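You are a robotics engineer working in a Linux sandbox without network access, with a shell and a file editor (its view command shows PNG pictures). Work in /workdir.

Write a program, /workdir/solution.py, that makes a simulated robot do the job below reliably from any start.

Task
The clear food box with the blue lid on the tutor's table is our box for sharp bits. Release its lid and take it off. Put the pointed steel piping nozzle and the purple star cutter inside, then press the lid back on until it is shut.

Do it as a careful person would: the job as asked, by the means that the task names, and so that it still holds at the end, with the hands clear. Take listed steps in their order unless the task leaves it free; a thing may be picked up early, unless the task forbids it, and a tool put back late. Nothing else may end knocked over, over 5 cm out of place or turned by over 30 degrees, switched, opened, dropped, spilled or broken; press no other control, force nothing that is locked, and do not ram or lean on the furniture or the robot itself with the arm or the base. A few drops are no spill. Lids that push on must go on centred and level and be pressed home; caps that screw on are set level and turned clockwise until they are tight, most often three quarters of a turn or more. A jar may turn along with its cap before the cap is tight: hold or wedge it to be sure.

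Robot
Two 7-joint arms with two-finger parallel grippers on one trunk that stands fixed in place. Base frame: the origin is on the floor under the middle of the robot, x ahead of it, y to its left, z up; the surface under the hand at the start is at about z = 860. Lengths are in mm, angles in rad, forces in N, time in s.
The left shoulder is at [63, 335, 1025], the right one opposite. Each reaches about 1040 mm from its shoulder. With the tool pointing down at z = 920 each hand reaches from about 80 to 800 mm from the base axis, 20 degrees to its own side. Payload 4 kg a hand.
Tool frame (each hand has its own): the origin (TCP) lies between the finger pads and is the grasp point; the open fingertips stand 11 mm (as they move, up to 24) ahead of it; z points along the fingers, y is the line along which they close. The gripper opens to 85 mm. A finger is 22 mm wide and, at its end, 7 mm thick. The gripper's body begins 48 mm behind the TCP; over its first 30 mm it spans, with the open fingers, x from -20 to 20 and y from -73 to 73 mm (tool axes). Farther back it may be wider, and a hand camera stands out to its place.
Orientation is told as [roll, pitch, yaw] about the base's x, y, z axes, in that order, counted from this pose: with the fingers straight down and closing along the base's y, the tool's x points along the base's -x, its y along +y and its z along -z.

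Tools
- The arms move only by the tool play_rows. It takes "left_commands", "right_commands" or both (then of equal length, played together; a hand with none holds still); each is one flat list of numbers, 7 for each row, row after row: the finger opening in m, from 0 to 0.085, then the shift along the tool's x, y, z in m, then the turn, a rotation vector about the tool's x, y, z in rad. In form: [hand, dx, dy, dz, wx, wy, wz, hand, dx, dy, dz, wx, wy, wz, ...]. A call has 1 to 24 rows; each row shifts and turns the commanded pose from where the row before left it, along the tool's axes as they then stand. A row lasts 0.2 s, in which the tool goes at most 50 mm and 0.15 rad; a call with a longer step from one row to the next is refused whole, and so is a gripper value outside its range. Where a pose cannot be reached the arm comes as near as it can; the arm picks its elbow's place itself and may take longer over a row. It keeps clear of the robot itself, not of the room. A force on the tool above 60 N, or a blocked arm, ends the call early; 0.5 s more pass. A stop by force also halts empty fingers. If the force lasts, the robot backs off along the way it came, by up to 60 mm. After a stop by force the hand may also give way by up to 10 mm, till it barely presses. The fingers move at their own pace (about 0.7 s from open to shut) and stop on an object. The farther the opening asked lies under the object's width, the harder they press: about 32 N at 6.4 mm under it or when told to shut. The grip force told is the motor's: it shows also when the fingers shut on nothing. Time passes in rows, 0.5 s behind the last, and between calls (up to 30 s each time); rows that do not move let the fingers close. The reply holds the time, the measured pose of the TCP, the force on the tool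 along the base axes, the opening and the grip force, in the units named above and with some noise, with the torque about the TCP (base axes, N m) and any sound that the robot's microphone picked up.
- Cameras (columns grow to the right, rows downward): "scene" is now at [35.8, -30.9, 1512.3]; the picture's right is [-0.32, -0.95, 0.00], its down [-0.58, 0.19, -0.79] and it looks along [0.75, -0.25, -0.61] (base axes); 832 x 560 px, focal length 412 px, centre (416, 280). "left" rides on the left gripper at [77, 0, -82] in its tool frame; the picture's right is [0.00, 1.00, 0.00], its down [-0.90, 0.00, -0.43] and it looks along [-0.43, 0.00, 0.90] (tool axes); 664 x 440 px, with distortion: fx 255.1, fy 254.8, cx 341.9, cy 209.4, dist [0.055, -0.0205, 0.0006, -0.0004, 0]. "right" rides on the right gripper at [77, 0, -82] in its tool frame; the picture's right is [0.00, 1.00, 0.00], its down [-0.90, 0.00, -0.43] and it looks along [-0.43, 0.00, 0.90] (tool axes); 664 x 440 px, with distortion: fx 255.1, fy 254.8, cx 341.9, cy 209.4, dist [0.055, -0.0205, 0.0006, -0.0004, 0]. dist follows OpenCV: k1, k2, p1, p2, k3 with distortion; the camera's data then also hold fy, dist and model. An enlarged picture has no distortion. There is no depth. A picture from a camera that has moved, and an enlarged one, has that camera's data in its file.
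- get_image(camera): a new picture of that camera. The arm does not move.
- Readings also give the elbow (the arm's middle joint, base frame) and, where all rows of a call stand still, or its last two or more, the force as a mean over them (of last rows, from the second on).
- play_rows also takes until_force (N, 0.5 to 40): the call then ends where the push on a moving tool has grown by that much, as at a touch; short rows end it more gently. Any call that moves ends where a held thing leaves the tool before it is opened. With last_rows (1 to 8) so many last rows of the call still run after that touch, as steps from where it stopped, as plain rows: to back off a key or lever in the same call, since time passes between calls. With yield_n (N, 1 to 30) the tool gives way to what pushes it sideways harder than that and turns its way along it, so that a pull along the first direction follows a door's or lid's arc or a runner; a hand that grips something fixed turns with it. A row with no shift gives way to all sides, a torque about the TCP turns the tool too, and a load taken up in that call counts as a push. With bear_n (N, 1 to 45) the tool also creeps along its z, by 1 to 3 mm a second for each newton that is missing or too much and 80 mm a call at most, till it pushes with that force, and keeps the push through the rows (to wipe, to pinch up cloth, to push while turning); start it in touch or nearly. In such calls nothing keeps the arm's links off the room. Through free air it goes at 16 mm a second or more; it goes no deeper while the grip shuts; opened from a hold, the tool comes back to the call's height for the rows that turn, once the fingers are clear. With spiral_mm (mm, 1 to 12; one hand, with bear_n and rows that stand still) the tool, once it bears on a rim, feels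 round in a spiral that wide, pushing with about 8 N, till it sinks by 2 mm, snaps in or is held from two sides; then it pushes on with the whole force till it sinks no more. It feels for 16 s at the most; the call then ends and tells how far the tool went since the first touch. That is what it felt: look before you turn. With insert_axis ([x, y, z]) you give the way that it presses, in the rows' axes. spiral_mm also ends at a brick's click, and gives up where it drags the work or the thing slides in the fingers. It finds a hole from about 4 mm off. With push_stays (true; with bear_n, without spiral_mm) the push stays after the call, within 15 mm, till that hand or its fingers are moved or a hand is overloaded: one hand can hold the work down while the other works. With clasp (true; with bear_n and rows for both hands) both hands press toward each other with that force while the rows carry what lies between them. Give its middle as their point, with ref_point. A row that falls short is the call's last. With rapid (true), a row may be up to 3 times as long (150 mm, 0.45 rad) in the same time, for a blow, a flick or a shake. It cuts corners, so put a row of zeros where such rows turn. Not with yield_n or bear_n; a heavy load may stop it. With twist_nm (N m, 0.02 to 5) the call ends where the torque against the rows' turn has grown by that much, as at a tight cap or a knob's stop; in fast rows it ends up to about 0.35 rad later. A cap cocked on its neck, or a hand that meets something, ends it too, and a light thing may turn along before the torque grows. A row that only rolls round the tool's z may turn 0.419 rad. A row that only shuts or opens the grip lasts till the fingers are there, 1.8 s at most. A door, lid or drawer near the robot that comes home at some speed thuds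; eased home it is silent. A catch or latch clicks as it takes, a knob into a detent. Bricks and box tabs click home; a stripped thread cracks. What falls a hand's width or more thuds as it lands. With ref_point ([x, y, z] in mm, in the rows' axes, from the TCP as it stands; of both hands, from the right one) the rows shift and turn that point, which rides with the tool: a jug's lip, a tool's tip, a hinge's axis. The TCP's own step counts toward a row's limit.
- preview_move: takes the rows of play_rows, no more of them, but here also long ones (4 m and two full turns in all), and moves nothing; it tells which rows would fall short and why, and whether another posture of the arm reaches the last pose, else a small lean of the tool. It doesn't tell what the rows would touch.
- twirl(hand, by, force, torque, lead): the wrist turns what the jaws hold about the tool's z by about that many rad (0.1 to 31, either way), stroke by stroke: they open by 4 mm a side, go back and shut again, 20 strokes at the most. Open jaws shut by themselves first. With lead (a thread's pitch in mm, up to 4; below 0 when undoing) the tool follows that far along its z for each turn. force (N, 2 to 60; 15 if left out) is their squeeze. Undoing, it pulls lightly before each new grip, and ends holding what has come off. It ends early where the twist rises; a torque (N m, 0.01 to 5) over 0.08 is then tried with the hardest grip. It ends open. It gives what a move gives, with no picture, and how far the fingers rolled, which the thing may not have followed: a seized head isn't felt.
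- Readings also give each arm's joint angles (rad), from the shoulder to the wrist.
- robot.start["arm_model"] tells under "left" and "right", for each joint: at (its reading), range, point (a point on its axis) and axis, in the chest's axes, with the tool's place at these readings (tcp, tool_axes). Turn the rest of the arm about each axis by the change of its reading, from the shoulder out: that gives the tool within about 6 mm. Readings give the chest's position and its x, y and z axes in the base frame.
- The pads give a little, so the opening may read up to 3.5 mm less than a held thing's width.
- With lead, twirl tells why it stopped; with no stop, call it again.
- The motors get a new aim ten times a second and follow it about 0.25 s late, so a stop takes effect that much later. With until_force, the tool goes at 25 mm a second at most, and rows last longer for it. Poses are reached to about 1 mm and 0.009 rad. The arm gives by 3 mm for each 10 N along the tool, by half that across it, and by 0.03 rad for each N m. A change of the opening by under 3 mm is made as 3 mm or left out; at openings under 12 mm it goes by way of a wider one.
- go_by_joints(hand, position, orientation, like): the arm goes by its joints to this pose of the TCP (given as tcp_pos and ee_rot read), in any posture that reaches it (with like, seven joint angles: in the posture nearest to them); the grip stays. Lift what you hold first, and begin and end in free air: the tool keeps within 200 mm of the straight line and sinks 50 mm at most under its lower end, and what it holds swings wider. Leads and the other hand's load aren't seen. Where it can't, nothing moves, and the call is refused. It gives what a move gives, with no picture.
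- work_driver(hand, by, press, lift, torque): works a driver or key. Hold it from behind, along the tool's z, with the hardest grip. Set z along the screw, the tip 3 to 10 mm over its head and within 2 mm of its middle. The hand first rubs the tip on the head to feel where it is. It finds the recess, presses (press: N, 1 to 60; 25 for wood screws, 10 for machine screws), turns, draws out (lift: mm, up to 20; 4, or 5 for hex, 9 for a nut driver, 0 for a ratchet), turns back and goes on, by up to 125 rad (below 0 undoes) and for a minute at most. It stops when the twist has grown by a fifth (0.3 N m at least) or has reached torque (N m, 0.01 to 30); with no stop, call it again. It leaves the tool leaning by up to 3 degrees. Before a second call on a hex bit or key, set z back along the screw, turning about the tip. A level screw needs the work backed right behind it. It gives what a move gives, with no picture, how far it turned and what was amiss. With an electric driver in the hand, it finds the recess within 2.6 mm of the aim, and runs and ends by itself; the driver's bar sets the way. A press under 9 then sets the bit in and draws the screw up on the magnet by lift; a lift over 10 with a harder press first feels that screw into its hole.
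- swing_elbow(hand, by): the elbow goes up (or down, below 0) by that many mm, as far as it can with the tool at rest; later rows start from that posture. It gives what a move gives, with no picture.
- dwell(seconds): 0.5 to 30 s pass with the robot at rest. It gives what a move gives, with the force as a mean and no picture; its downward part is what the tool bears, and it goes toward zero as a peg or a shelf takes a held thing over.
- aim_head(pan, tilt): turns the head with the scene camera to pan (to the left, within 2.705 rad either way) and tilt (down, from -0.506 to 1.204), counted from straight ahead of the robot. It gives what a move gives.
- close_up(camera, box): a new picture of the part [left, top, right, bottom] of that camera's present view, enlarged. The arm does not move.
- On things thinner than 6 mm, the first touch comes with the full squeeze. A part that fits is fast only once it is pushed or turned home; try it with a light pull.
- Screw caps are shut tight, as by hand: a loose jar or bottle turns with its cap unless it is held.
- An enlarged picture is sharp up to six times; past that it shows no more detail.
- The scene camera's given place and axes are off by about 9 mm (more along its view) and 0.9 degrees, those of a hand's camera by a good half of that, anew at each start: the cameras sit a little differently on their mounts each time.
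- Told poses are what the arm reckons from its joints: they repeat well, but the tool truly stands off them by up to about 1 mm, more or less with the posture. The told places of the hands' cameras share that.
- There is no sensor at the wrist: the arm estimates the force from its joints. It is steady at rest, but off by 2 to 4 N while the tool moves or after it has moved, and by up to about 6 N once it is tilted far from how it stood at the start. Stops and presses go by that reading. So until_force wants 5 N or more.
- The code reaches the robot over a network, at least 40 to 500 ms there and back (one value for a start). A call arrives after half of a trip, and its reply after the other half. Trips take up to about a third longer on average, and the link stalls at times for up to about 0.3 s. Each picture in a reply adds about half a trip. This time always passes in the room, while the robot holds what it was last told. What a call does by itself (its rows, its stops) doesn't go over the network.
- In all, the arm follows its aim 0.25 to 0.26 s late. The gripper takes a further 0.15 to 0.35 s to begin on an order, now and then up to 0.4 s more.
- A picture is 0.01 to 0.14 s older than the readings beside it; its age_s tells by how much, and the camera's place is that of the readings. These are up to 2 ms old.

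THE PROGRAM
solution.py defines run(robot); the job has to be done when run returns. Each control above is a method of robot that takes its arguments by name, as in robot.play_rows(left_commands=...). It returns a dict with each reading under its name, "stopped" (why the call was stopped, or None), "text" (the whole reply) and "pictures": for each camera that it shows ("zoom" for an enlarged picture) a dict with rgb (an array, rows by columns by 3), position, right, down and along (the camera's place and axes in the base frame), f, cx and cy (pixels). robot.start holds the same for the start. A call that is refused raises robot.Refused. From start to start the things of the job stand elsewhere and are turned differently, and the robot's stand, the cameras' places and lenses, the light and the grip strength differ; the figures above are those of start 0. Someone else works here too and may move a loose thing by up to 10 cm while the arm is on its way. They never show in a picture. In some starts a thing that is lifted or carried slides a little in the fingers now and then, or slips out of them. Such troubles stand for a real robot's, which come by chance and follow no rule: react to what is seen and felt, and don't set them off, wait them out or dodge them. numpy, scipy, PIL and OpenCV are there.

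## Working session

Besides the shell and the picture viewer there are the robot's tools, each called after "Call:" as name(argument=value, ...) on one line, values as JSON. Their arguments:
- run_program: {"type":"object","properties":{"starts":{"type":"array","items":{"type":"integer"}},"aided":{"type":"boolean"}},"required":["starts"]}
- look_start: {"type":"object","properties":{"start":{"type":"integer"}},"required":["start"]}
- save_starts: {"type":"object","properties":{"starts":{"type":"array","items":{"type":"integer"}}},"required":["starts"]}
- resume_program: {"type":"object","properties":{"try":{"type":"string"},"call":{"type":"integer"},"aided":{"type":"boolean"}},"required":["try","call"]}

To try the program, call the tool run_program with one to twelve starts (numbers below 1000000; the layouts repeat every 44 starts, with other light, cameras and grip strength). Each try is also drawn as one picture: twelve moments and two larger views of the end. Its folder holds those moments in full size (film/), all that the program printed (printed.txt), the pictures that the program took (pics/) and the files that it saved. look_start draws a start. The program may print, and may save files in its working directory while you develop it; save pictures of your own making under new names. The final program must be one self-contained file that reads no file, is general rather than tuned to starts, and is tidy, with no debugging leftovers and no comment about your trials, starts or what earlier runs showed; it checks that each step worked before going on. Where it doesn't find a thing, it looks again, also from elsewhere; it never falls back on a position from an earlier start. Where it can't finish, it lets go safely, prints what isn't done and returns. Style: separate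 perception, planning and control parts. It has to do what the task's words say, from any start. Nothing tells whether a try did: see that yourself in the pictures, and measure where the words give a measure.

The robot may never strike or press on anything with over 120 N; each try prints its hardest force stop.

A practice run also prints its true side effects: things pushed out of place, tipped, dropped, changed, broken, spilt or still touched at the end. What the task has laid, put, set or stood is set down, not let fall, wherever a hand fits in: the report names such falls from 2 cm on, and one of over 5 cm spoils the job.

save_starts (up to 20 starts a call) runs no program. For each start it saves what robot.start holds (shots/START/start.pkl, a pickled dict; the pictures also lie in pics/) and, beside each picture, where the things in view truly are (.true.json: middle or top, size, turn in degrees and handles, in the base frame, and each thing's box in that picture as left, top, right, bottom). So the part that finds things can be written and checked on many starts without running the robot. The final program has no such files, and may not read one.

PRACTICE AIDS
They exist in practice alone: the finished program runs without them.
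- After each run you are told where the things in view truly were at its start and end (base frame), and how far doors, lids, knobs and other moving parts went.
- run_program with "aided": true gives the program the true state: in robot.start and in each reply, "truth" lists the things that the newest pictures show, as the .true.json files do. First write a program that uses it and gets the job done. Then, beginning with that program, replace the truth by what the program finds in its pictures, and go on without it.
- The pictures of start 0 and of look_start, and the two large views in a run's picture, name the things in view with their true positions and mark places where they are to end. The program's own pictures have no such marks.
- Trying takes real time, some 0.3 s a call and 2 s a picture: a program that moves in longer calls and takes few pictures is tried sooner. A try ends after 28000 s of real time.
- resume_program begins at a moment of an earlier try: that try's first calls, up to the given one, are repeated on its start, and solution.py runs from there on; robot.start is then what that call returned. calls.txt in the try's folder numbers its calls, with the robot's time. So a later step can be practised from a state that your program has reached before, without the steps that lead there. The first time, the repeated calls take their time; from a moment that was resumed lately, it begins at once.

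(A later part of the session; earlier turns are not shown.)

```bash
cd /workdir; sed -n 1,330p src/c_planning.py
```

```text
# =====================================================================================
# Planning
# =====================================================================================

WIDE_OPEN = 85.0
WRIST_BEHIND_TCP = 309.5
STOWED = np.array([-0.7, 0.1, 0.0, 1.2, 0.0, 1.7, 0.0])
CARRY_Z = 84.0
PINCH_DIP = 0.6
LID_JAWS = 29.0
OUTLOOKS = [(0.0, 1.15), (0.0, 0.6), (1.1, 0.8), (-1.1, 0.8)]  # heading and dip; glare differs between them


class Arm:
    """The kinematics of one arm, for many postures at a time."""

    def __init__(self, start, hand):
        model = start['arm_model'][hand]
        chest = pose(start['chest position'], np.array(start['chest axes']).T)
        self.at, self.range = np.array(model['at']), np.array(model['range'])
        self.points = apply(chest, np.array(model['point']))
        axes = np.array(model['axis']) @ chest[:3, :3].T
        self.axes = axes / np.linalg.norm(axes, axis=1, keepdims=True)
        self.cross = np.cross(np.eye(3), self.axes[:, None])
        self.tool = chest @ pose(model['tcp'], np.array(model['tool_axes']).T)
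        self.shoulder = np.r_[self.points[0, :2], self.points[1, 2]]

    def forward(self, postures):
        """The tool's poses, and a point on each joint's axis with that axis."""
        T = np.tile(np.eye(4), (len(postures), 1, 1))
        joint = T.copy()
        points, axes = [], []
        for point, axis, cross, angle in zip(self.points, self.axes, self.cross, (postures - self.at).T):
            points.append(T[:, :3, :3] @ point + T[:, :3, 3])
            axes.append(T[:, :3, :3] @ axis)
            angle = angle[:, None, None]
            joint[:, :3, :3] = np.eye(3) + np.sin(angle) * cross + (1 - np.cos(angle)) * (cross @ cross)
            joint[:, :3, 3] = point - joint[:, :3, :3] @ point
            T = T @ joint
        return T @ self.tool, np.stack(points, 1), np.stack(axes, 1)

    def track(self, postures, goals, rounds, free=np.ones(7)):
        """Least joint motion towards the goals. Returns the postures and which ones got there."""
        for _ in range(rounds):
            tools, points, axes = self.forward(postures)
            turns = Rotation.from_matrix(goals[:, :3, :3] @ tools[:, :3, :3].swapaxes(1, 2)).as_rotvec()
            errors = np.hstack([(goals - tools)[:, :3, 3] / 300, turns])
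            slopes = np.concatenate([np.cross(axes, tools[:, None, :3, 3] - points) / 300, axes], 2)
            slopes *= free[:, None]
            damped = slopes.swapaxes(1, 2) @ slopes + 1e-3 * np.eye(6)
            steps = (slopes @ np.linalg.solve(damped, errors[..., None]))[..., 0]
            postures = postures + steps / np.maximum(1, np.abs(steps).max(1, keepdims=True) / 0.5)
        return postures, np.linalg.norm(errors, axis=1) < 0.01

    def postures_for(self, goals):
        """Six postures for each goal: three places of the elbow, the wrist either way round."""
        toward = wrist_of(goals) - self.shoulder
        seeds = np.tile([0, 0.5, 0, 1.3, 0, 1.1, 0], (len(goals), 3, 1))
        seeds[..., 0] = np.arctan2(toward[:, 1], toward[:, 0])[:, None] * self.axes[0, 2]
        seeds[..., 2] = [-0.5, 0, 0.5]
        seeds, goals = seeds.reshape(-1, 7), np.repeat(goals, 3, 0)
        roll = self.forward(seeds)[0][:, :3, :3].swapaxes(1, 2) @ goals[:, :3, :3]
        seeds[:, 6] = np.arctan2(roll[:, 1, 0] - roll[:, 0, 1], roll[:, 0, 0] + roll[:, 1, 1])
        seeds[:, 6] *= np.sign(self.axes[6] @ self.tool[:3, 2])
        postures = self.track(seeds, goals, 18, free=np.array([1, 1, 0, 1, 1, 1, 1]))[0]
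        flipped = postures * [1, 1, 1, 1, 1, -1, 1] + [0, 0, 0, 0, np.pi, 0, np.pi]
        return (np.stack([postures, flipped], 1).reshape(-1, 6, 7) + np.pi) % (2 * np.pi) - np.pi

    def links(self, postures):
        """Middles of balls that fill the upper arm and the forearm."""
        points = self.forward(postures.reshape(-1, 7))[1]
        share = np.linspace(0, 1, 6)[:, None]
        balls = [points[:, None, a] * (1 - share) + points[:, None, b] * share for a, b in [(2, 3), (3, 5)]]
        return np.concatenate(balls, 1).reshape(*postures.shape[:-1], -1, 3)

    def strain(self, paths):
        """How awkward each path of postures is; endless where it comes to a joint's stop."""
        slack = np.minimum(paths - self.range[:, 0], self.range[:, 1] - paths).min((1, 2))
        wrist_bend = np.abs(paths[..., 5]).min(1)
        travel = np.abs(np.diff(paths, axis=1)).sum((1, 2))
        cost = (2 * np.exp(-slack / 0.15) + 1.5 * np.exp(-wrist_bend / 0.15) + 0.04 * travel
                + 0.2 * np.abs(paths[..., 2]).max(1))
        return np.where(slack > 0.07, cost, np.inf)


def wrist_of(tools):
    return tools[..., :3, 3] - WRIST_BEHIND_TCP * tools[..., :3, 2]


def fingertip_ahead(opening):
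    return np.sqrt(57 ** 2 - (opening / 2 - 6) ** 2) - 32.7


def hand_balls(opening):
    """The gripper, its camera and the wrist, as rows of x, y, z and radius in the tool's frame."""
    half, tip = opening / 2, fingertip_ahead(opening)
    rungs = [(11, half, half + 7, tip), (11, half, half + 7, tip - 7)]
    rungs += [(11 + 3 * (back > 30), half, half + 13.5, tip - back) for back in (12, 19, 26, 33, 40)]
    rungs += [(14, half + 4, half + 23, tip - 45), (19, half + 6, half + 32.5, tip - 50),
              (19, 30, half / 2 + 50, tip / 2 - 60), (19, 30, max(66, half + 28), -70), (19, 30, 58, -92)]
    finger = np.vstack([cuboid([-x, 0, x], [inner, outer], [z]) for x, inner, outer, z in rungs])
    points = np.vstack([finger, finger * [1, -1, 1],
                        filled((-20, 20), (-30, 30), (-92, -48), 22),
                        filled((64, 97), (-14, 14), (-119, -80), 20),
                        filled((-55, -30), (-20, 20), (-126, -87), 25),
                        filled((40, 78), (-46, 46), (-173, -139), 35)])
    wrist = [[0, 0, -z, 42 + 6 * (z > 180)] for z in (125, 160, 200, 240, 280, 310)]
    return np.vstack([np.pad(points, ((0, 0), (0, 1))), wrist])


def body_balls(name, scene):
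    """A carried thing, in its own frame."""
    if name == 'lid':
        points = np.vstack([filled((-70, 70), (-49, 49), (0, 17), 18),
                            filled((-86, 86), (-25, 25), (-10, 10), 22)])
    elif name == 'star':
        points = np.vstack(TIPPED_STAR_SHAPE if name in scene.tipped else STAR_SHAPE)
    elif name in scene.tipped:
        points = np.vstack([cuboid([-14, 8], [-11, 11], [0, 22]), cuboid([30], [-5, 5], [0, 12])])
    else:
        points = np.vstack([rounded_outline(12, 12, 12, z, 2) for z in (0, 25)] + [[0, 0, 46]])
    return np.pad(points, ((0, 0), (0, 1)))


def slab(half_length, half_width, radius, low, high, x=0.0):
    def distance(points):
        side = rounded_distance(points - np.float32([x, 0, 0]), half_length, half_width, radius)
        cap = np.maximum(points[..., 2] - high, low - points[..., 2])
        return np.hypot(np.maximum(side, 0), np.maximum(cap, 0)) + np.minimum(np.maximum(side, cap), 0)
    return distance


def drum(radius, high):
    return slab(radius, radius, radius, -50, high)


def box_walls(points):
    """Distance to everything under the rim that is not the inside of the open box."""
    flare = 6 * np.clip(points[..., 2] / RIM_Z, 0, 1)
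    side, cap = flare - rounded_distance(points, 69, 32.5, 17), points[..., 2] - RIM_Z
    return np.hypot(np.maximum(side, 0), np.maximum(cap, 0)) + np.minimum(np.maximum(side, cap), 0)


def obstacles(scene, other_arm=None):
    """For each thing: its pose, the distance functions of its parts, and the berth it is given."""
    standing = [drum(12, 6), drum(10.5, 18), drum(8.5, 44)]
    nozzle = [slab(23, 12, 8, -50, 24, x=8)] if 'nozzle' in scene.tipped else standing
    star = slab(STAR_RADIUS, 10, 1, -50, 50) if 'star' in scene.tipped else drum(STAR_RADIUS, STAR_HEIGHT)
    things = {
        'table': (scene.table, [lambda points: points[..., 2]], 0),
        'rail': (scene.table, [slab(24, 510, 0, -50, 88, x=-290), slab(50, 135, 0, -50, 34, x=-240),
                               slab(34, 135, 0, -50, 80, x=-256)], 2),
        'trunk': (shift(x=-40), [slab(140, 130, 60, 0, 1700)], 0),
        'cake': (scene.cake, [drum(132, 13), drum(112, 195), drum(80, 270)], 4),
        'cookie': (scene.cookie, [drum(36, 9)], 4),
        'box': (scene.box, [slab(74, 38, 20, -50, 28), slab(81, 45, 25, 28, RIM_Z)], 2),
        'walls': (scene.box, [box_walls], 0),
        'lid': (scene.lid, [slab(86, 49, 27, -10, 17)], 2),
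        'star': (scene.star, [star], 2),
        'nozzle': (scene.nozzle, nozzle, 2),
    }
    if other_arm is not None:
        balls = [lambda points, ball=ball: np.linalg.norm(points - ball[:3], axis=-1) - ball[3]
                 for ball in other_arm]
        things['arm'] = (pose(), balls, 10)
    return {name: entry for name, entry in things.items() if entry[0] is not None}


def obstacles_for(scene, name):
    """What is in the way of a thing that is moved. Bits in the box or under the lid do not hinder the lid."""
    things = obstacles(replace(scene, **{name: None}))
    if name != 'lid':
        return things
    return {other: entry for other, entry in things.items()
            if not (lid_covers(scene, other) or other in SHARP_BITS and over_box(scene, entry[0]))}


def clearances(things, middles, radii):
    """For each thing, the room left between it and each set of balls. middles: sets x balls x 3."""
    rooms = []
    for T, parts, berth in things:
        local = apply(inverse(T).astype(np.float32), middles.astype(np.float32).reshape(-1, 3))
        distance = np.min([part(local) for part in parts], 0).reshape(middles.shape[:2])
        rooms.append((distance - radii).min(1) - berth)
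    return np.array(rooms)


def swept(tools, balls):
    """The balls of a body at each of its poses. tools: sets x poses x 4 x 4."""
    middles = balls[:, :3] @ tools[..., :3, :3].swapaxes(-1, -2) + tools[..., None, :3, 3]
    return middles.reshape(len(tools), -1, 3), np.tile(balls[:, 3], tools.shape[1])


@dataclass
class Leg:
    """One straight stretch of a route; near names the things that the hand is meant to come close to."""
    opening: float
    near: tuple = ()
    steps: int = 2
    loaded: bool = False
    in_box: bool = False


@dataclass
class Plan:
    """A route for one hand, with the arm's posture at each of its poses.

    choice is its number among the routes on offer, grip the tool's pose in the frame of the thing
    taken, spot the pose in which that is to end, and slide the way that it is slid over the table.
    """
    hand: str
    poses: np.ndarray
    postures: np.ndarray
    cost: float
    choice: int
    opening: float
    grip: np.ndarray = None
    spot: np.ndarray = None
    slide: np.ndarray = (0.0, 0.0, 0.0)


@dataclass
class Grips:
    """The ways to take a thing, in its own frame.

    Each way has four tool poses: to look from, close by, gripping, and drawn back after letting
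    go. turns are the turns that leave the thing looking the same.
    """
    ways: np.ndarray
    costs: np.ndarray
    turns: np.ndarray
    opening: float
    width: float
    release: float

    def as_held(self, held):
        """The one way left to a hand that has the thing already, with the tool at held in its frame."""
        way = self.ways[np.abs(self.ways[:, 2, :3, :3] - held[:3, :3]).sum((1, 2)).argmin()]
        ways = np.array([[held, held, held, way[3] @ inverse(way[2]) @ held]])
        return replace(self, ways=ways, costs=np.zeros(1), turns=np.eye(4)[None])


def top_grips(contact, overlap, headings, symmetry, opening, width, tilts, look_rolls=(0.0,)):
    """Grips from above, leaning about the line along which the fingers close."""
    ways, costs = [], []
    for heading, tilt, roll in itertools.product(headings, tilts, look_rolls):
        tool = shift(*contact) @ aim(heading, np.pi / 2 - tilt) @ shift(z=overlap - fingertip_ahead(width))
        fingertip_edge = contact[2] - overlap * np.cos(tilt) - 11 * abs(np.sin(tilt))
        tool = raised(tool, max(0, 1.5 - fingertip_edge))
        ways.append([tool @ shift(z=-100) @ turn(z=roll), tool @ shift(z=-50), tool, raised(tool, CARRY_Z)])
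        costs.append(5 * tilt ** 2 - 0.4 * tilt + 3 * abs(np.sin(heading)))
    turns = np.array([turn(z=k * 2 * np.pi / symmetry) for k in range(symmetry)])
    return Grips(np.array(ways), np.array(costs), turns, opening, width, width + 6)


def pinch_pose(roll):
    """The tool across the lid's long edge: one finger under the skirt, one on the rim."""
    tool = shift(y=-LID_HALF_WIDTH) @ aim(np.pi / 2, PINCH_DIP) @ shift(x=10.3, z=-18.3)
    return tool @ turn(z=roll)


def grips_for(name, scene):
    tilts = np.array([-0.45, -0.3, -0.15, 0, 0.15, 0.25, 0.35, 0.45, 0.55])
    both_ways, stereo = (0, np.pi), (-0.9, 0.9)
    if name == 'star' and name in scene.tipped:
        return top_grips((0, 0, 33), 9, both_ways, 2, 42, STAR_HEIGHT, tilts)
    if name == 'star':
        between_two_tips = (STAR_RADIUS * np.cos(STAR_PITCH), 0, 14)
        return top_grips(between_two_tips, 4.5, both_ways, 5, 70, 52, tilts)
    if name == 'nozzle' and name in scene.tipped:
        headings = [way + askew for way in both_ways for askew in (-0.4, 0, 0.4)]
        return top_grips((0, 0, 10), 5.5, headings, 1, 40, 19, tilts, stereo)
    if name == 'nozzle':
        return top_grips((0, 0, 22), 0, (0,), 18, 38, 15, tilts, stereo)
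    ways = []
    for roll in (-np.pi / 2, np.pi / 2):
        tool = pinch_pose(roll)
        beside = shift(y=-20, z=2) @ tool
        ways.append([beside @ shift(z=-75), beside, tool, beside])
    return Grips(np.array(ways), np.zeros(2), np.array([turn(), turn(z=np.pi)]), 22, 21, 22)


def picking(thing, body, grips):
    """For each turn of a thing and each way to take it, the poses: look, close by, grip, lifted."""
    underside = apply(thing, body[:, :3])[:, 2].min() - body[:, 2].min()
    picks = (thing @ grips.turns)[:, None, None] @ grips.ways[:, :3]
    return np.concatenate([picks, raised(picks[:, :, 2:], TABLE_Z + CARRY_Z - underside)], 2)


def placing(spots, grips, hooked):
    """For each spot and each way to hold a thing, the poses: over the spot, set down, drawn back."""
    places = spots[:, None, None] @ grips.ways[:, [2, 2, 3]]
    places[:, :, 0, 2, 3] += TABLE_Z + CARRY_Z - spots[:, None, 2, 3]
    if hooked:
        places[:, :, :2] = hooking(spots).swapaxes(0, 1)[:, None] @ grips.ways[:, 2:3]
    return places


def transfer_legs(scene, name, grips, to_box):
    """The stretches between the poses of picking and placing, and what each may come near."""
    thing, lid = getattr(scene, name), name == 'lid'
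    from_box = ('box',) if lid and not lid_is_parked(scene) and over_box(scene, thing, 60) else ()
    source = ('table', 'lid') if not lid and over_lid(scene, thing) else ('table', *from_box)
    target = ('table', 'box') if lid and to_box else ('table',)
    in_box = to_box and not lid
    return [Leg(grips.opening, from_box, 2), Leg(grips.opening, source, 3), Leg(grips.width, source, 2),
            Leg(grips.width, steps=8, loaded=True),
            Leg(grips.release, target, 3, loaded=True, in_box=in_box),
            Leg(grips.release, target, 1, in_box=in_box)]


class Planner:
    """Chooses, for each step, a hand and a route that it can reach and that keeps clear."""

    def __init__(self, start, posture_of):
        self.arms = {hand: Arm(start, hand) for hand in HANDS}
        self.posture_of = posture_of
        self.shunned = []

    def aversion(self, tools):
        """A cost for starting from where a step has gone wrong before."""
        costs = np.zeros(len(tools))
        for shunned in self.shunned:
            offsets = (tools - shunned)[:, :3] / [0.4, 0.4, 0.4, 40]
            costs += 2 * np.exp(-(offsets ** 2).sum((1, 2)))
        return costs

    def crowding(self, hand, routes, legs, things, load=None):
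```

```bash
cd /workdir; sed -n 330,650p src/c_planning.py
```

```text
    def crowding(self, hand, routes, legs, things, load=None):
        """How tight each route is for the hand and its load; endless if it collides or is too far."""
        stretch = np.linalg.norm(wrist_of(routes) - self.arms[hand].shoulder, axis=-1)
        costs = np.exp((np.minimum(stretch.max(1), 730) - 722) / 14) + self.aversion(routes[:, 0])
        costs[(stretch.max(1) > 727) | (stretch.min(1) < 275)] = np.inf
        for k, leg in enumerate(legs):
            open_ = np.flatnonzero(np.isfinite(costs))
            if not len(open_):
                break
            tools = stations(routes[open_, k], routes[open_, k + 1], leg.steps)
            skipped = (*leg.near, 'box' if leg.in_box else 'walls')
            around = [entry for name, entry in things.items() if name not in skipped]
            room = clearances(around, *swept(tools, hand_balls(leg.opening)))
            if leg.loaded:
                balls, in_tool = load
                beside = [entry for name, entry in things.items() if name not in (*skipped, 'table')]
                room = np.vstack([room, clearances(beside, *swept(tools @ in_tool[open_, None], balls))])
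            costs[open_] += np.where(room.min(0) < 0, np.inf, np.exp(-np.abs(room) / 5).sum(0))
        return costs

    def choose(self, hand, routes, costs, legs, things, load=None, from_here=False):
        """The best route that the arm can follow, or None. The cheap ones are tried first."""
        arm, now = self.arms[hand], self.posture_of(hand)
        order = np.argsort(costs)[:min(np.isfinite(costs).sum(), 600)]
        around = [things[name] for name in ('table', 'rail', 'trunk', 'cake', 'arm') if name in things]
        for batch in np.split(order, range(60, len(order), 60)):
            batch_load = load and (load[0], load[1][batch])
            totals = costs[batch] + self.crowding(hand, routes[batch], legs, things, batch_load)
            batch, totals = batch[np.isfinite(totals)], totals[np.isfinite(totals)]
            if not len(batch):
                continue
            postures = np.tile(now, (len(batch), 1, 1))
            if not from_here:
                postures = arm.postures_for(routes[batch, 0])
            batch, totals = (np.repeat(values, postures.shape[1]) for values in (batch, totals))
            postures, reached = arm.track(postures.reshape(-1, 7), routes[batch, 0], 3)
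            path, marks = [postures], [0]
            for k, leg in enumerate(legs):
                for goals in stations(routes[batch, k], routes[batch, k + 1], 2 * leg.steps).swapaxes(0, 1)[1:]:
                    postures, arrived = arm.track(postures, goals, 3)
                    reached &= arrived
                    path.append(postures)
                marks.append(len(path) - 1)
            path = np.stack(path, 1)
            room = clearances(around, arm.links(path[:, ::2]).reshape(len(path), -1, 3), 55).min(0)
            totals = totals + arm.strain(path) + np.exp(-np.abs(room) / 20)
            totals += 0.12 * np.abs(path[:, 0] - now).max(1)
            totals[~reached | (room < 0)] = np.inf
            best = totals.argmin()
            if np.isfinite(totals[best]):
                choice = batch[best]
                return Plan(hand, routes[choice], path[best, marks], totals[best], choice, legs[0].opening)
        return None

    def way(self, hand, goal, opening, scene, other_arm=None):
        """Postures through which the empty hand can go by its joints to a goal posture."""
        arm, now = self.arms[hand], self.posture_of(hand)
        things = [entry for name, entry in obstacles(scene, other_arm).items() if name != 'walls']
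        up = np.array([0, -1, 0, 0, 0, 0, 0])
        middle = (now + goal) / 2
        options = [[]] + [[middle + lift * up] for lift in (0.15, 0.3, 0.5)]
        options += [[now + lift * up, goal + lift * up] for lift in (0.2, 0.4, 0.6)] + [[STOWED]]
        rooms = []
        for option in options:
            stops = [now, *option, goal]
            path = np.vstack([np.linspace(a, b, 20) for a, b in zip(stops, stops[1:])])
            room = np.minimum(clearances(things, *swept(arm.forward(path)[0][:, None], hand_balls(opening))),
                              clearances(things, arm.links(path), 55)).min(0)
            if room.min() > min(30, 0.85 * room[0], 0.85 * room[-1], room[0] - 1, room[-1] - 1):
                return stops[1:]
            rooms.append((room.min(), stops[1:]))
        room, stops = max(rooms, key=lambda entry: entry[0])
        return stops if room > 5 else None

    def views(self, scene, target, stances, hands=HANDS, outlook=OUTLOOKS[0]):
        """Poses that point a hand at a target, one for each stance: a distance and a roll."""
        wanted = aim(*outlook)[:3, 2]
        routes, costs = [], []
        for heading, dip in itertools.product(np.radians(np.arange(-180, 180, 15)), (0.6, 0.8, 1.0, 1.15, 1.3)):
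            tool = shift(*target) @ aim(heading, dip)
            routes.append([tool @ shift(z=-distance) @ turn(z=roll) for distance, roll in stances])
            costs.append(3 * np.sum((tool[:3, 2] - wanted) ** 2))
        routes = np.array(routes)
        legs = [Leg(WIDE_OPEN, steps=4)] * len(stances)
        routes, things = np.concatenate([routes, routes[:, -1:]], 1), obstacles(scene)
        for name, (T, parts, berth) in things.items():
            things[name] = T, parts, berth + 20
        return best_of(self.choose(hand, routes, costs + self.crowding(hand, routes, legs, things), legs, things)
                       for hand in hands)

    def hold(self, scene, hand, way=np.zeros(3)):
        """The route on which a hand takes the box low down at one end and slides it a way.

        A grip that is far askew bears on the box's rounded corner; it will only do for sliding.
        """
        routes, costs, most = [], [], 4 if way.any() else 2
        for end, askew, dip in itertools.product((0, np.pi), np.arange(-most, most + 1) * 0.04, (0.45, 0.52)):
            fingertips = scene.box @ turn(z=end) @ shift(x=-48, z=16)
            tool = fingertips @ aim(askew, dip) @ shift(z=-fingertip_ahead(77))
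            onto = np.array([raised(tool @ shift(z=-85), 35), tool @ shift(z=-65), tool])
            routes.append([*onto, *(shift(*way) @ onto[::-1])])
            costs.append(15 * abs(askew) + 3 * (dip - 0.45))
        close = ('table', *moving_with(scene, 'box'))
        legs = [Leg(WIDE_OPEN)] + [Leg(WIDE_OPEN, close, 4)] * 4
        return self.choose(hand, np.array(routes), np.array(costs), legs, obstacles(scene))

    def pinch(self, scene, hand, other_arm):
        """The route on which a hand takes the shut lid by its edge and lifts it."""
        seats = scene.lid @ np.array([turn(), turn(), turn(z=np.pi), turn(z=np.pi)])
        grips = np.array([pinch_pose(roll) for roll in (-np.pi / 2, np.pi / 2)] * 2)
        tools = seats @ grips
        routes = np.array([[tool @ shift(z=-80), tool @ shift(z=-45), tool, *(unhooking(seat) @ grip)]
                           for tool, seat, grip in zip(tools, raised(seats, 2), grips)])
        legs = [Leg(60), Leg(40, ('box', 'lid'), 3)] + [Leg(21, ('box', 'lid'), 1)] * 3
        plan = self.choose(hand, routes, np.zeros(len(grips)), legs, obstacles(scene, other_arm))
        return plan and replace(plan, opening=40, grip=grips[plan.choice])

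    def arm_balls(self, hand, posture):
        """A coarse body of one arm, for the other one to keep clear of."""
        arm = self.arms[hand]
        tool = arm.forward(posture[None])[0][0]
        body = np.array([[0, y, z, 22] for y in (-52, 52) for z in (-5, -35, -65)]
                        + [[0, 0, -80, 42], [80, 0, -100, 28], [50, -25, -156, 35], [50, 25, -156, 35]]
                        + [[0, 0, -z, 48] for z in (130, 190, 250)], float)
        body[:, :3] = apply(tool, body[:, :3])
        return np.vstack([body, np.pad(arm.links(posture), ((0, 0), (0, 1)), constant_values=55)])

    def opening(self, scene):
        """The plans of the hand that holds the box and of the one that lifts the lid, or None."""
        pairs = []
        for holder, lifter in (HANDS, HANDS[::-1]):
            hold = self.hold(scene, holder)
            pinch = hold and self.pinch(scene, lifter, self.arm_balls(holder, hold.postures[2]))
            if pinch:
                pairs.append((hold, pinch))
        return min(pairs, key=lambda pair: pair[0].cost + pair[1].cost, default=None)

    def transfer(self, scene, name, spots, spot_costs, to_box=False, hands=HANDS, held=None, snug=False):
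        """The route that takes a thing and sets it on one of the spots.

        Its poses: look, close by, grip, lifted, over the spot, set down, drawn back. With held (the
        tool's pose in the thing's frame) the hand has the thing already and starts where it is.
        With snug the fingers open only just wide enough.
        """
        grips = grips_for(name, scene)
        if snug:
            grips = replace(grips, opening=(grips.opening + grips.width) / 2)
        things, legs = obstacles_for(scene, name), transfer_legs(scene, name, grips, to_box)
        if held is not None:
            grips = grips.as_held(held)
            legs[:3] = [Leg(grips.width, tuple(set(things) - {'trunk'}), 1)] * 3
        body, in_tool = body_balls(name, scene), np.linalg.inv(grips.ways[:, 2])
        picks = picking(getattr(scene, name), body, grips)
        places = placing(spots, grips, hooked=to_box and name == 'lid')
        turning = np.arccos(np.clip((getattr(scene, name) @ grips.turns)[:, :3, 0] @ spots[:, :3, 0].T, -1, 1))
        turning_costs = np.where(turning < 2.8, 0.2 * turning, np.inf)
        letting_go = replace(legs[4], steps=1, loaded=not legs[4].in_box)

        def part_costs(hand, parts, part_legs):
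            load = body, np.tile(in_tool, (len(parts), 1, 1))
            flat = parts.reshape(-1, *parts.shape[2:])
            return self.crowding(hand, flat, part_legs, things, load).reshape(parts.shape[:2])

        def route_of(hand):
            pick_costs = part_costs(hand, picks, legs[:3]) + grips.costs
            if not np.isfinite(pick_costs).any():
                return None
            place_costs = part_costs(hand, places[:, :, 1:], [letting_go]) + spot_costs[:, None]
            costs = pick_costs[:, None] + place_costs + turning_costs[..., None]
            side, spot, way = np.unravel_index(np.argsort(costs, axis=None)[:600], costs.shape)
            routes = np.concatenate([picks[side, way], places[spot, way]], 1)
            plan = self.choose(hand, routes, costs[side, spot, way], legs, things,
                               (body, in_tool[way]), held is not None)
            return plan and replace(plan, opening=LID_JAWS if name == 'lid' else grips.opening,
                                    grip=grips.ways[way[plan.choice], 2], spot=spots[spot[plan.choice]])

        return best_of(map(route_of, hands))

    def to_box(self, scene, name, hands=HANDS, held=None):
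        """The route into or onto the box; where the hand does not fit down to the floor, as deep as it does."""
        spots, costs = spots_in_box(scene, name)
        ways = [(0, False)] if name == 'lid' else itertools.product((0, 7, 14, 21, 28), (False, True))
        return first_of(self.transfer(scene, name, raised(spots, short), costs, True, hands, held, snug)
                        for short, snug in ways)

    def aside(self, scene, name, hands=HANDS, held=None, **wishes):
        """The route that takes a thing to a free place on the table."""
        spots, costs = spots_on_table(scene, name, **wishes)
        return first_of(self.transfer(scene, name, spots, costs, False, hands, held, snug)
                        for snug in (False, True))

    def halfway(self, scene, name):
        """The route to a place on the table from which a thing can be taken on to the box."""
        plan = self.aside(scene, name, near=scene.box)
        return plan and self.to_box(replace(scene, **{name: plan.spot}), name) and plan

    def press(self, scene, way=np.zeros(3)):
        """The route on which shut fingers come down on the lid's middle and slide it a way."""
        routes, costs = [], []
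        for heading, tilt in itertools.product(np.radians(range(-180, 180, 20)), np.arange(5) * 0.15):
            middle = shift(*apply(scene.lid, LID_DISH_Z * UP))
            tool = middle @ aim(heading, np.pi / 2 - tilt) @ shift(z=-fingertip_ahead(0))
            over = raised(tool @ shift(z=-40), 63)
            routes.append([over, raised(tool, 20), raised(tool, -3), shift(*way) @ tool, shift(*way) @ over])
            costs.append(4 * (tilt - 0.15) ** 2)
        legs = [Leg(0)] + [Leg(0, ('lid', 'box', 'table'), 3)] * 3
        plan = best_of(self.choose(hand, np.array(routes), np.array(costs), legs, obstacles(scene))
                       for hand in HANDS)
        return plan and replace(plan, opening=WIDE_OPEN)

    def slide(self, scene, name, route):
        """The route that slides the lid or the box to where a route that is wanted becomes possible."""
        for way in ways_to_slide(scene, name)[:20]:
            after = replace(scene)
            after.slide(name, way)
            if name == 'lid':
                after.lid = levelled(after.lid, LID_PARKED_Z)
                plan = self.press(scene, way)
            else:
                plan = best_of(self.hold(scene, hand, way) for hand in HANDS)
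            if plan and route(after):
                return replace(plan, slide=way)
        return None


def best_of(plans):
    return min(filter(None, plans), key=lambda plan: plan.cost, default=None)


def first_of(plans):
    return next(filter(None, plans), None)


def lid_jaws_shift(tool):
    """The shift that keeps the lower finger in its place when the jaws open from the lid's edge."""
    return shift(y=np.sign(tool[2, 1]) * (LID_JAWS - 21) / 2)


def hinged(seat, stages):
    """Poses of the lid near a seat. Each stage: its gripped edge's x, y and z from there, and its tilt."""
    return np.array([seat @ shift(x, y - 46, z) @ turn(x=tilt) @ shift(y=46) for x, y, z, tilt in stages])


def unhooking(lid):
    """The lid's way off the box: far edge up, drawn back until the finger clears the rim, lifted."""
    seat = upright(*apply(lid, np.array([0, -46, 0])), yaw_of(lid)) @ shift(y=46)
    return hinged(seat, [(0, 1.5, 3, 0.27), (0, -12, 3, 0.27), (0, -12, 31, 0.27)])


def hooking(seat):
    """The lid's way to the box: over it, and with its near edge down in front of the rim."""
    return hinged(seat, [(0, -8, 31, 0.27), (0, -8, 0.3, 0.27)])


def seating(seat, side):
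    """The hooked lid's way down: pushed snug, far edge half down, nearly level.

    The lid has next to no play. It keeps pushing the box a little, which centres the box under it.
    """
    return hinged(seat, [(0, -2, 0.3, 0.27), (0, 5, 0.3, 0.27), (0, 6.5, 0.3, 0.14), (0, 10, 0.5, 0.015)])


def under_skirt(lid, tool):
    """The pose in which the open jaws' lower finger lies under the skirt, as low as a table lets it."""
    place = np.sign(apply(inverse(lid), tool[:3, 3])[1]) * (LID_HALF_WIDTH + 3.5)
    return pose(apply(lid, np.array([0, place, 20.5])), tool[:3, :3])


def spots_in_box(scene, name):
    """The nozzle goes to an end, which leaves the middle to the star and the wider grip on it."""
    if name == 'lid':
        rows = [(0, 0, LID_RESTING_Z, yaw, 0) for yaw in (0, np.pi)]
    elif name == 'star':
        rows = [(x, y, BOX_FLOOR_Z, side * np.pi / 2 + askew, 0) for x in (-24, -16, -12, -7, 0, 7, 12, 16, 24)
                for y in (-5, 0, 5) for side in (-1, 1) for askew in (-0.12, 0, 0.12)]
    else:
        rows = [(end * x, y, BOX_FLOOR_Z, quarter * np.pi / 2 + askew, abs(50 - x) / 8) for end in (-1, 1)
                for x in (30, 36, 41, 46, 50) for y in (-14, 0, 14) for quarter in range(4)
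                for askew in (-0.35, 0, 0.35)]
    return np.array([scene.box @ upright(*row[:4]) for row in rows]), np.array([row[4] for row in rows], float)


def spots_on_table(scene, name, near=None, keep_free=None):
    """Free places for a thing; the nearer, and the more room they leave around others, the better."""
    thing = getattr(scene, name)
    reach, z = (75, LID_PARKED_Z) if name == 'lid' else (28, 0.0)
    yaws = np.radians(range(-150, -29, 20) if name == 'lid' else range(0, 360, 45))
    places = apply(scene.table, plane_grid(TABLE_HALF - reach - 30, 35.0).reshape(-1, 3))
    others = obstacles(replace(scene, **{name: None}))
    rooms = {other: clearances([others[other]], places[:, None] + 10 * UP, reach)[0]
             for other in others if other not in ('table', 'walls')}
    costs = np.linalg.norm(places - (thing if near is None else near)[:3, 3], axis=1) / 200
    for other, room in rooms.items():
        wanted = {'star': 70, 'nozzle': 70, 'box': 45 if name == 'lid' else 80, 'cake': 60}.get(other, 15)
        costs += np.where(room < 5, np.inf, 4 * np.maximum(1 - room / wanted, 0))
    if keep_free is not None:
        low = keep_free[keep_free[:, 2] < TABLE_Z + 70, :2]
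        costs[np.linalg.norm(places[:, None, :2] - low, axis=-1).min(1) < reach + 25] = np.inf
    best = np.argsort(costs)[:min(np.isfinite(costs).sum(), 400 // len(yaws))]
    spots = [upright(*place[:2], TABLE_Z + z, yaw) for place in places[best] for yaw in yaws]
    return np.array(spots), np.repeat(costs[best], len(yaws))


def ways_to_slide(scene, name):
    """Short ways that the lid or the box can slide without meeting anything; the best ones first."""
    thing = getattr(scene, name)
    others = obstacles(replace(scene, **dict.fromkeys(moving_with(scene, name))))
    others = [entry for other, entry in others.items() if other not in ('table', 'walls')]
    ways = np.array([[length * np.cos(angle), length * np.sin(angle), 0]
                     for length in (45, 80, 120) for angle in np.radians(np.arange(0, 360, 22.5))])
    outline = np.vstack([along_polygon(rounded_outline(86, 49, 27, z), 10)[0] for z in (5, 30)])
    paths = apply(levelled(thing, 0), outline) + ways[:, None, None] * np.linspace(0, 1, 9)[:, None, None]
    rooms = clearances(others, paths.reshape(-1, len(outline), 3), 0).reshape(len(others), len(ways), -1)
    free = (rooms > np.minimum(rooms[..., :1], 4) - 1).all((0, 2)) & (rooms[..., -1] > 5).all(0)
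    free &= (rounded_distance(apply(inverse(scene.table), paths[:, -1]), *TABLE_HALF, 0) < -5).all(1)
    if name == 'lid' and lid_leans(scene):
        free &= np.abs(ways @ thing[:3, 2]) < 0.25 * np.sin(tilt_of(thing)) * np.linalg.norm(ways, axis=1)
    out_of_easy_reach = np.linalg.norm(thing[:2, 3] + ways[:, :2] - [660, 0], axis=1)
    costs = np.linalg.norm(ways, axis=1) / 100 + out_of_easy_reach / 100 + 3 * np.exp(-rooms[..., -1] / 30).sum(0)
    return ways[free][costs[free].argsort()]
```

```bash
cd /workdir; sed -n 380,640p src/b_perception.py
```

```text
def lying_nozzle(view, icing):
    """The pose of a nozzle on its side: the steel cone runs from the icing where the picture is busy."""
    grey = np.log(view.rgb.mean(-1) + 15)
    scale = view.f / np.linalg.norm(view.pose[:3, 3] - icing)
    busy = np.abs(grey - cv2.GaussianBlur(grey, (0, 0), 4 * scale)) * (1 - icing_colour(view))
    cone = filled((-14, 4), (-8, 8), (10, 10), 1.0)
    under = icing - LYING_ICING_Z * UP
    poses = [upright(*under, yaw) @ shift(x=-LYING_ICING_X) for yaw in np.radians(np.arange(0, 360, 4))]
    scores = np.array([view.sample(busy, apply(T, cone)[None]).mean() for T in poses])
    weights = np.maximum(scores - 0.7 * scores.max(), 0) * [T[:3, 0] @ poses[scores.argmax()][:3, 0] > 0.6
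                                                            for T in poses]
    x, y, _ = weights @ np.array(poses)[:, :3, 0]
    return upright(*under, np.arctan2(y, x)) @ shift(x=-LYING_ICING_X)


def at_height(ray, z):
    origin, direction = ray
    return origin + direction * (z - origin[2]) / direction[2]


def meeting_point(rays):
    """The point nearest to all rays, and how far it lies from the farthest."""
    across = [np.eye(3) - np.outer(direction, direction) for _, direction in rays]
    point = np.linalg.lstsq(sum(across), sum(a @ ray[0] for a, ray in zip(across, rays)), rcond=None)[0]
    return point, max(np.linalg.norm(a @ (point - ray[0])) for a, ray in zip(across, rays))


def solve_mount(sightings, lid, lid_spread, mount_spread, pixel_spread=1.0):
    """How a camera truly sits on its mount, from its sightings of the shut lid.

    Returns the mount's correction, the lid's pose and the misfit in pixels.
    """
    spread = np.r_[mount_spread, lid_spread, np.tile([0.3] * 3 + [0.002] * 3, len(sightings))]

    def unpack(values):
        values = values * spread
        return nudge(values[:6]), lid @ upright(*values[6:8], 0, values[8]), values[9:].reshape(-1, 6)

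    def misfits(values, wobbly=True):
        mount, lid_pose, wobbles = unpack(values)
        errors = []
        for sighting, wobble in zip(sightings, wobbles):
            same_way = sighting.pose[:3, 0] @ lid[:3, 0] > 0
            camera = sighting.view.told @ mount @ nudge(wobble * wobbly)
            local = apply(inverse(camera) @ lid_pose @ turn(z=0 if same_way else np.pi), sighting.points)
            errors.append(((sighting.view.pixels(local) - sighting.pixels) * sighting.normals).sum(1))
        return np.concatenate(errors)

    best = least_squares(lambda values: np.r_[misfits(values) / pixel_spread, values], np.zeros(len(spread))).x
    return *unpack(best)[:2], np.sqrt(np.mean(misfits(best, wobbly=False) ** 2))


class Eyes:
    """Takes pictures and finds the things in them: roughly in a wide one, then in an enlarged one."""

    def __init__(self, body, scene):
        self.body, self.scene = body, scene
        self.mounts = {camera: np.eye(4) for camera in ('scene', *HANDS)}

    def look(self, camera):
        picture = self.body.call('get_image', camera=camera)['pictures'][camera]
        return View(camera, picture, self.mounts[camera], self.scene.table)

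    def enlarge(self, view, T, half_sizes):
        """A close-up of a block around a pose."""
        pixels = view.project(apply(T, cuboid(*[(-half, half) for half in half_sizes])))
        low, high = pixels.min(0), pixels.max(0)
        half = view.size * np.clip(((high - low) / view.size).max() / 2, 1 / 12, 1 / 2)
        if half[0] > 0.4 * view.size[0]:
            return view
        middle = np.clip((low + high) / 2, half, view.size - half)
        box = [int(round(edge)) for edge in (*(middle - half), *(middle + half))]
        picture = self.body.call('close_up', camera=view.camera, box=box)['pictures']['zoom']
        return View(view.camera, picture, self.mounts[view.camera], self.scene.table)

    def lid(self, view, z, freedom):
        """A sighting of the lid, whose skirt is about z over the table, or None."""
        guesses = [T for T in (self.scene.lid, spot_lid(view, self.scene, z)) if T is not None]
        if not guesses:
            return None
        blue = lid_colour(view) * off_cake(view, self.scene) + 0.05
        rough = max((fit_lid(view, guess, freedom) for guess in guesses),
                    key=lambda fit: fit.support * (blue * view.mask(LID_SHAPE, fit.pose)).sum()).pose
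        sighting = fit_lid(self.enlarge(view, raised(rough, 5), (105, 65, 15)), rough, freedom)
        plausible = -25 < sighting.pose[2, 3] - TABLE_Z < 110 and tilt_of(sighting.pose) < 0.9
        return sighting if plausible and sighting.support > 0.5 else None

    def box(self, view, last):
        """The pose of the open box, where it last was unless it shows better nearby, or None."""
        around = self.enlarge(view, raised(last, RIM_Z), (200, 170, 0))
        here, here_score = spot_box(around, last, 6, 0.06, 1.0)
        there, there_score = spot_box(around, last, 120, 0.7, 1.0)
        if there_score > max(0.29, 1.2 * here_score):
            here = there
        elif here_score < 0.22:
            return None
        return spot_box(self.enlarge(view, raised(here, RIM_Z), (94, 58, 0)), here, 3, 0.035, 0.25)[0]

    def star(self, view, ground_along):
        """The pose of the star and whether it is tipped, or None. ground_along tells what it rests on."""
        for rough in spot_stars(view, self.scene, 0.03, 3):
            near = self.enlarge(view, raised(rough, 20), (45, 45, 20))
            for place in spot_stars(near, self.scene, 0.08):
                ray = near.ray(near.project(place[:3, 3] + STAR_HEIGHT / 2 * UP))
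                ground = TABLE_Z + ground_along(ray)
                place = upright(*at_height(ray, ground + STAR_HEIGHT / 2)[:2], ground)
                flat, tipped = (fit_star(near, place, shape) for shape in (STAR_SHAPE, TIPPED_STAR_SHAPE))
                best = max(flat, tipped, key=lambda sighting: sighting.support)
                if best.support > 0.4:
                    return best.pose, best is tipped
        return None

    def icing(self, view):
        """A close-up of the nozzle and the ray to its icing, or None."""
        doubtful = None
        for rough in spot_icings(view, self.scene, 0.05, 3):
            near = self.enlarge(view, pose(at_height(rough, TABLE_Z + 22)), (42, 42, 10))
            for ray in spot_icings(near, self.scene, 0.55):
                return near, ray
            for ray in spot_icings(near, self.scene, 0.33):
                doubtful = doubtful or (near, ray)
        return doubtful


class Tracker:
    """Keeps the scene up to date from what is seen and heard."""

    def __init__(self, body, eyes, scene):
        self.body, self.eyes, self.scene = body, eyes, scene
        self.unmeasured = [*HANDS, 'scene']
        self.icing_rays = []

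    @property
    def lid_shut(self):
        """The lid starts shut; it pops whenever it lets go and snaps whenever it shuts."""
        return [sound for sound in ['snap', *self.body.sounds] if sound in ('pop', 'snap')][-1] == 'snap'

    def measure_hand_camera(self, hand, sightings):
        """Set a hand's camera right, and with it the lid's pose, from several sightings of the shut lid.

        One sighting that does not agree with the others is left out.
        """
        if None in sightings:
            raise Trouble(f'the {hand} hand does not see the lid')
        solve = partial(solve_mount, lid=levelled(sightings[-1].pose, LID_SHUT_Z),
                        lid_spread=[30, 30, 0.2], mount_spread=[6, 6, 8] + [0.01] * 3)
        mount, lid, misfit = solve(sightings)
        if misfit > 0.8:
            mount, lid, misfit = min(map(solve, itertools.combinations(sightings, len(sightings) - 1)),
                                     key=lambda solution: solution[2])
        if misfit > 2:
            raise Trouble(f'the views of the {hand} hand do not agree')
        self.eyes.mounts[hand] = mount
        self.scene.lid, self.scene.box = lid, levelled(lid, 0)
        self.unmeasured.remove(hand)

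    def measure_head_camera(self, sighting):
        """Set the head's camera right, so that it sees the shut lid where the hands do."""
        if sighting is not None:
            self.eyes.mounts['scene'] = solve_mount([sighting], self.scene.lid, [0.3, 0.3, 0.003],
                                                    [7, 7, 11] + [0.01] * 3, 15.0)[0]
        self.unmeasured.remove('scene')

    def locate_bystanders(self, view):
        """Note the things that have no part in the job and are to be kept clear of."""
        for name, finder in [('cake', find_cake), ('cookie', find_cookie)]:
            found = finder(view, self.scene.table)
            if found is not None:
                setattr(self.scene, name, found)

    def locate(self, name, view):
        """Look for a thing in a picture and note its pose. Returns whether it was seen."""
        finders = dict(lid=self.lid_pose, box=self.box_pose, star=self.star_pose, nozzle=self.nozzle_pose)
        found = finders[name](view)
        if found is None:
            return False
        last = getattr(self.scene, name)
        if last is not None and name != 'nozzle':
            flat_star = name == 'star' and name not in self.scene.tipped
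            found = turned_like(found, last, 5 if flat_star else 2)
        if name == 'box':
            for bit in self.scene.boxed:
                setattr(self.scene, bit, found @ inverse(last) @ getattr(self.scene, bit))
        setattr(self.scene, name, found)
        if name == 'lid' and self.shows_box(found):
            self.scene.box = levelled(found, 0)
        return True

    def shows_box(self, lid):
        """Whether the lid's place is the best that is known of the box's."""
        return self.lid_shut or lid_is_seated(lid) or lid_is_aloft(lid) and not over_box(self.scene, lid)

    def check_boxed(self, name, view):
        """Count a sharp bit as boxed if a hand's look from above shows it on the box's floor."""
        self.scene.boxed |= {name}
        self.icing_rays = []
        self.locate('box', view)
        if not (self.locate(name, view) and over_box(self.scene, getattr(self.scene, name), 5)):
            self.scene.boxed -= {name}

    def lid_pose(self, view):
        """A lid that is shut, or lies on the table, is level at a known height; else it may lie anyhow."""
        if self.lid_shut:
            trusted = view.camera in HANDS and not self.unmeasured
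            sighting = self.eyes.lid(view, LID_SHUT_Z, ON_A_LEVEL if trusted else ANYHOW)
            return sighting and on_level(sighting, LID_SHUT_Z)
        sighting = self.eyes.lid(view, np.clip(self.scene.lid[2, 3] - TABLE_Z, 20, 50), ANYHOW)
        if sighting and lid_is_parked(replace(self.scene, lid=sighting.pose)):
            return on_level(sighting, LID_PARKED_Z)
        return sighting and sighting.pose

    def box_pose(self, view):
        """The head sees the clear box less well than the hands; it only tells if the box was moved."""
        found = self.eyes.box(view, self.scene.box)
        if found is not None and view.camera == 'scene':
            distance, angle = apart(found, self.scene.box)
            return self.scene.box if distance < 8 and angle < 0.1 else found
        return found

    def ground_along(self, name, ray):
        """How high over the table the ground is on which a sharp bit is seen along a ray."""
        on_lid = LID_PARKED_Z + LID_DISH_Z
        if lid_is_parked(self.scene) and over_lid(self.scene, pose(at_height(ray, TABLE_Z + on_lid + 10)), -4):
            return on_lid
        return BOX_FLOOR_Z * (name in self.scene.boxed)

    def star_pose(self, view):
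        seen = self.eyes.star(view, partial(self.ground_along, 'star'))
        if seen is None:
            return None
        self.note_tipped('star', seen[1])
        return seen[0]

    def note_tipped(self, name, tipped):
        self.scene.tipped = self.scene.tipped | {name} if tipped else self.scene.tipped - {name}

    def nozzle_pose(self, view):
        """Two looks from one hand tell the icing's height, and so whether the nozzle stands or lies."""
        seen = self.eyes.icing(view)
        if seen is None:
            return None
        near, ray = seen
        floor = TABLE_Z + self.ground_along('nozzle', ray)
        self.icing_rays = [*self.icing_rays, ray][-2:] if view.camera in HANDS else []
        if len(self.icing_rays) == 2:
            icing, miss = meeting_point(self.icing_rays)
            if miss < 2.5 and 0 < icing[2] - floor < ICING_Z + 10:
                self.note_tipped('nozzle', icing[2] - floor < (ICING_Z + LYING_ICING_Z) / 2)
        if 'nozzle' in self.scene.tipped:
            return lying_nozzle(near, at_height(ray, floor + LYING_ICING_Z))
        return upright(*at_height(ray, floor + ICING_Z)[:2], floor)

    def lid_in_hand(self, hand, grip):
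        """The tool's pose in the frame of the lid that it holds. Glare can feign a slight turn of it."""
        view, guess = self.eyes.look(hand), self.body.tool(hand) @ inverse(grip)
        sighting = fit_lid(view, guess, ANYHOW)
        if abs(yaw_of(inverse(guess) @ sighting.pose)) < 0.055:
            sighting = fit_lid(view, guess, UNTURNED)
        if sighting.support < 0.3:
            raise Trouble('the lid is not seen in the hand')
        return inverse(sighting.pose) @ self.body.tool(hand)
```

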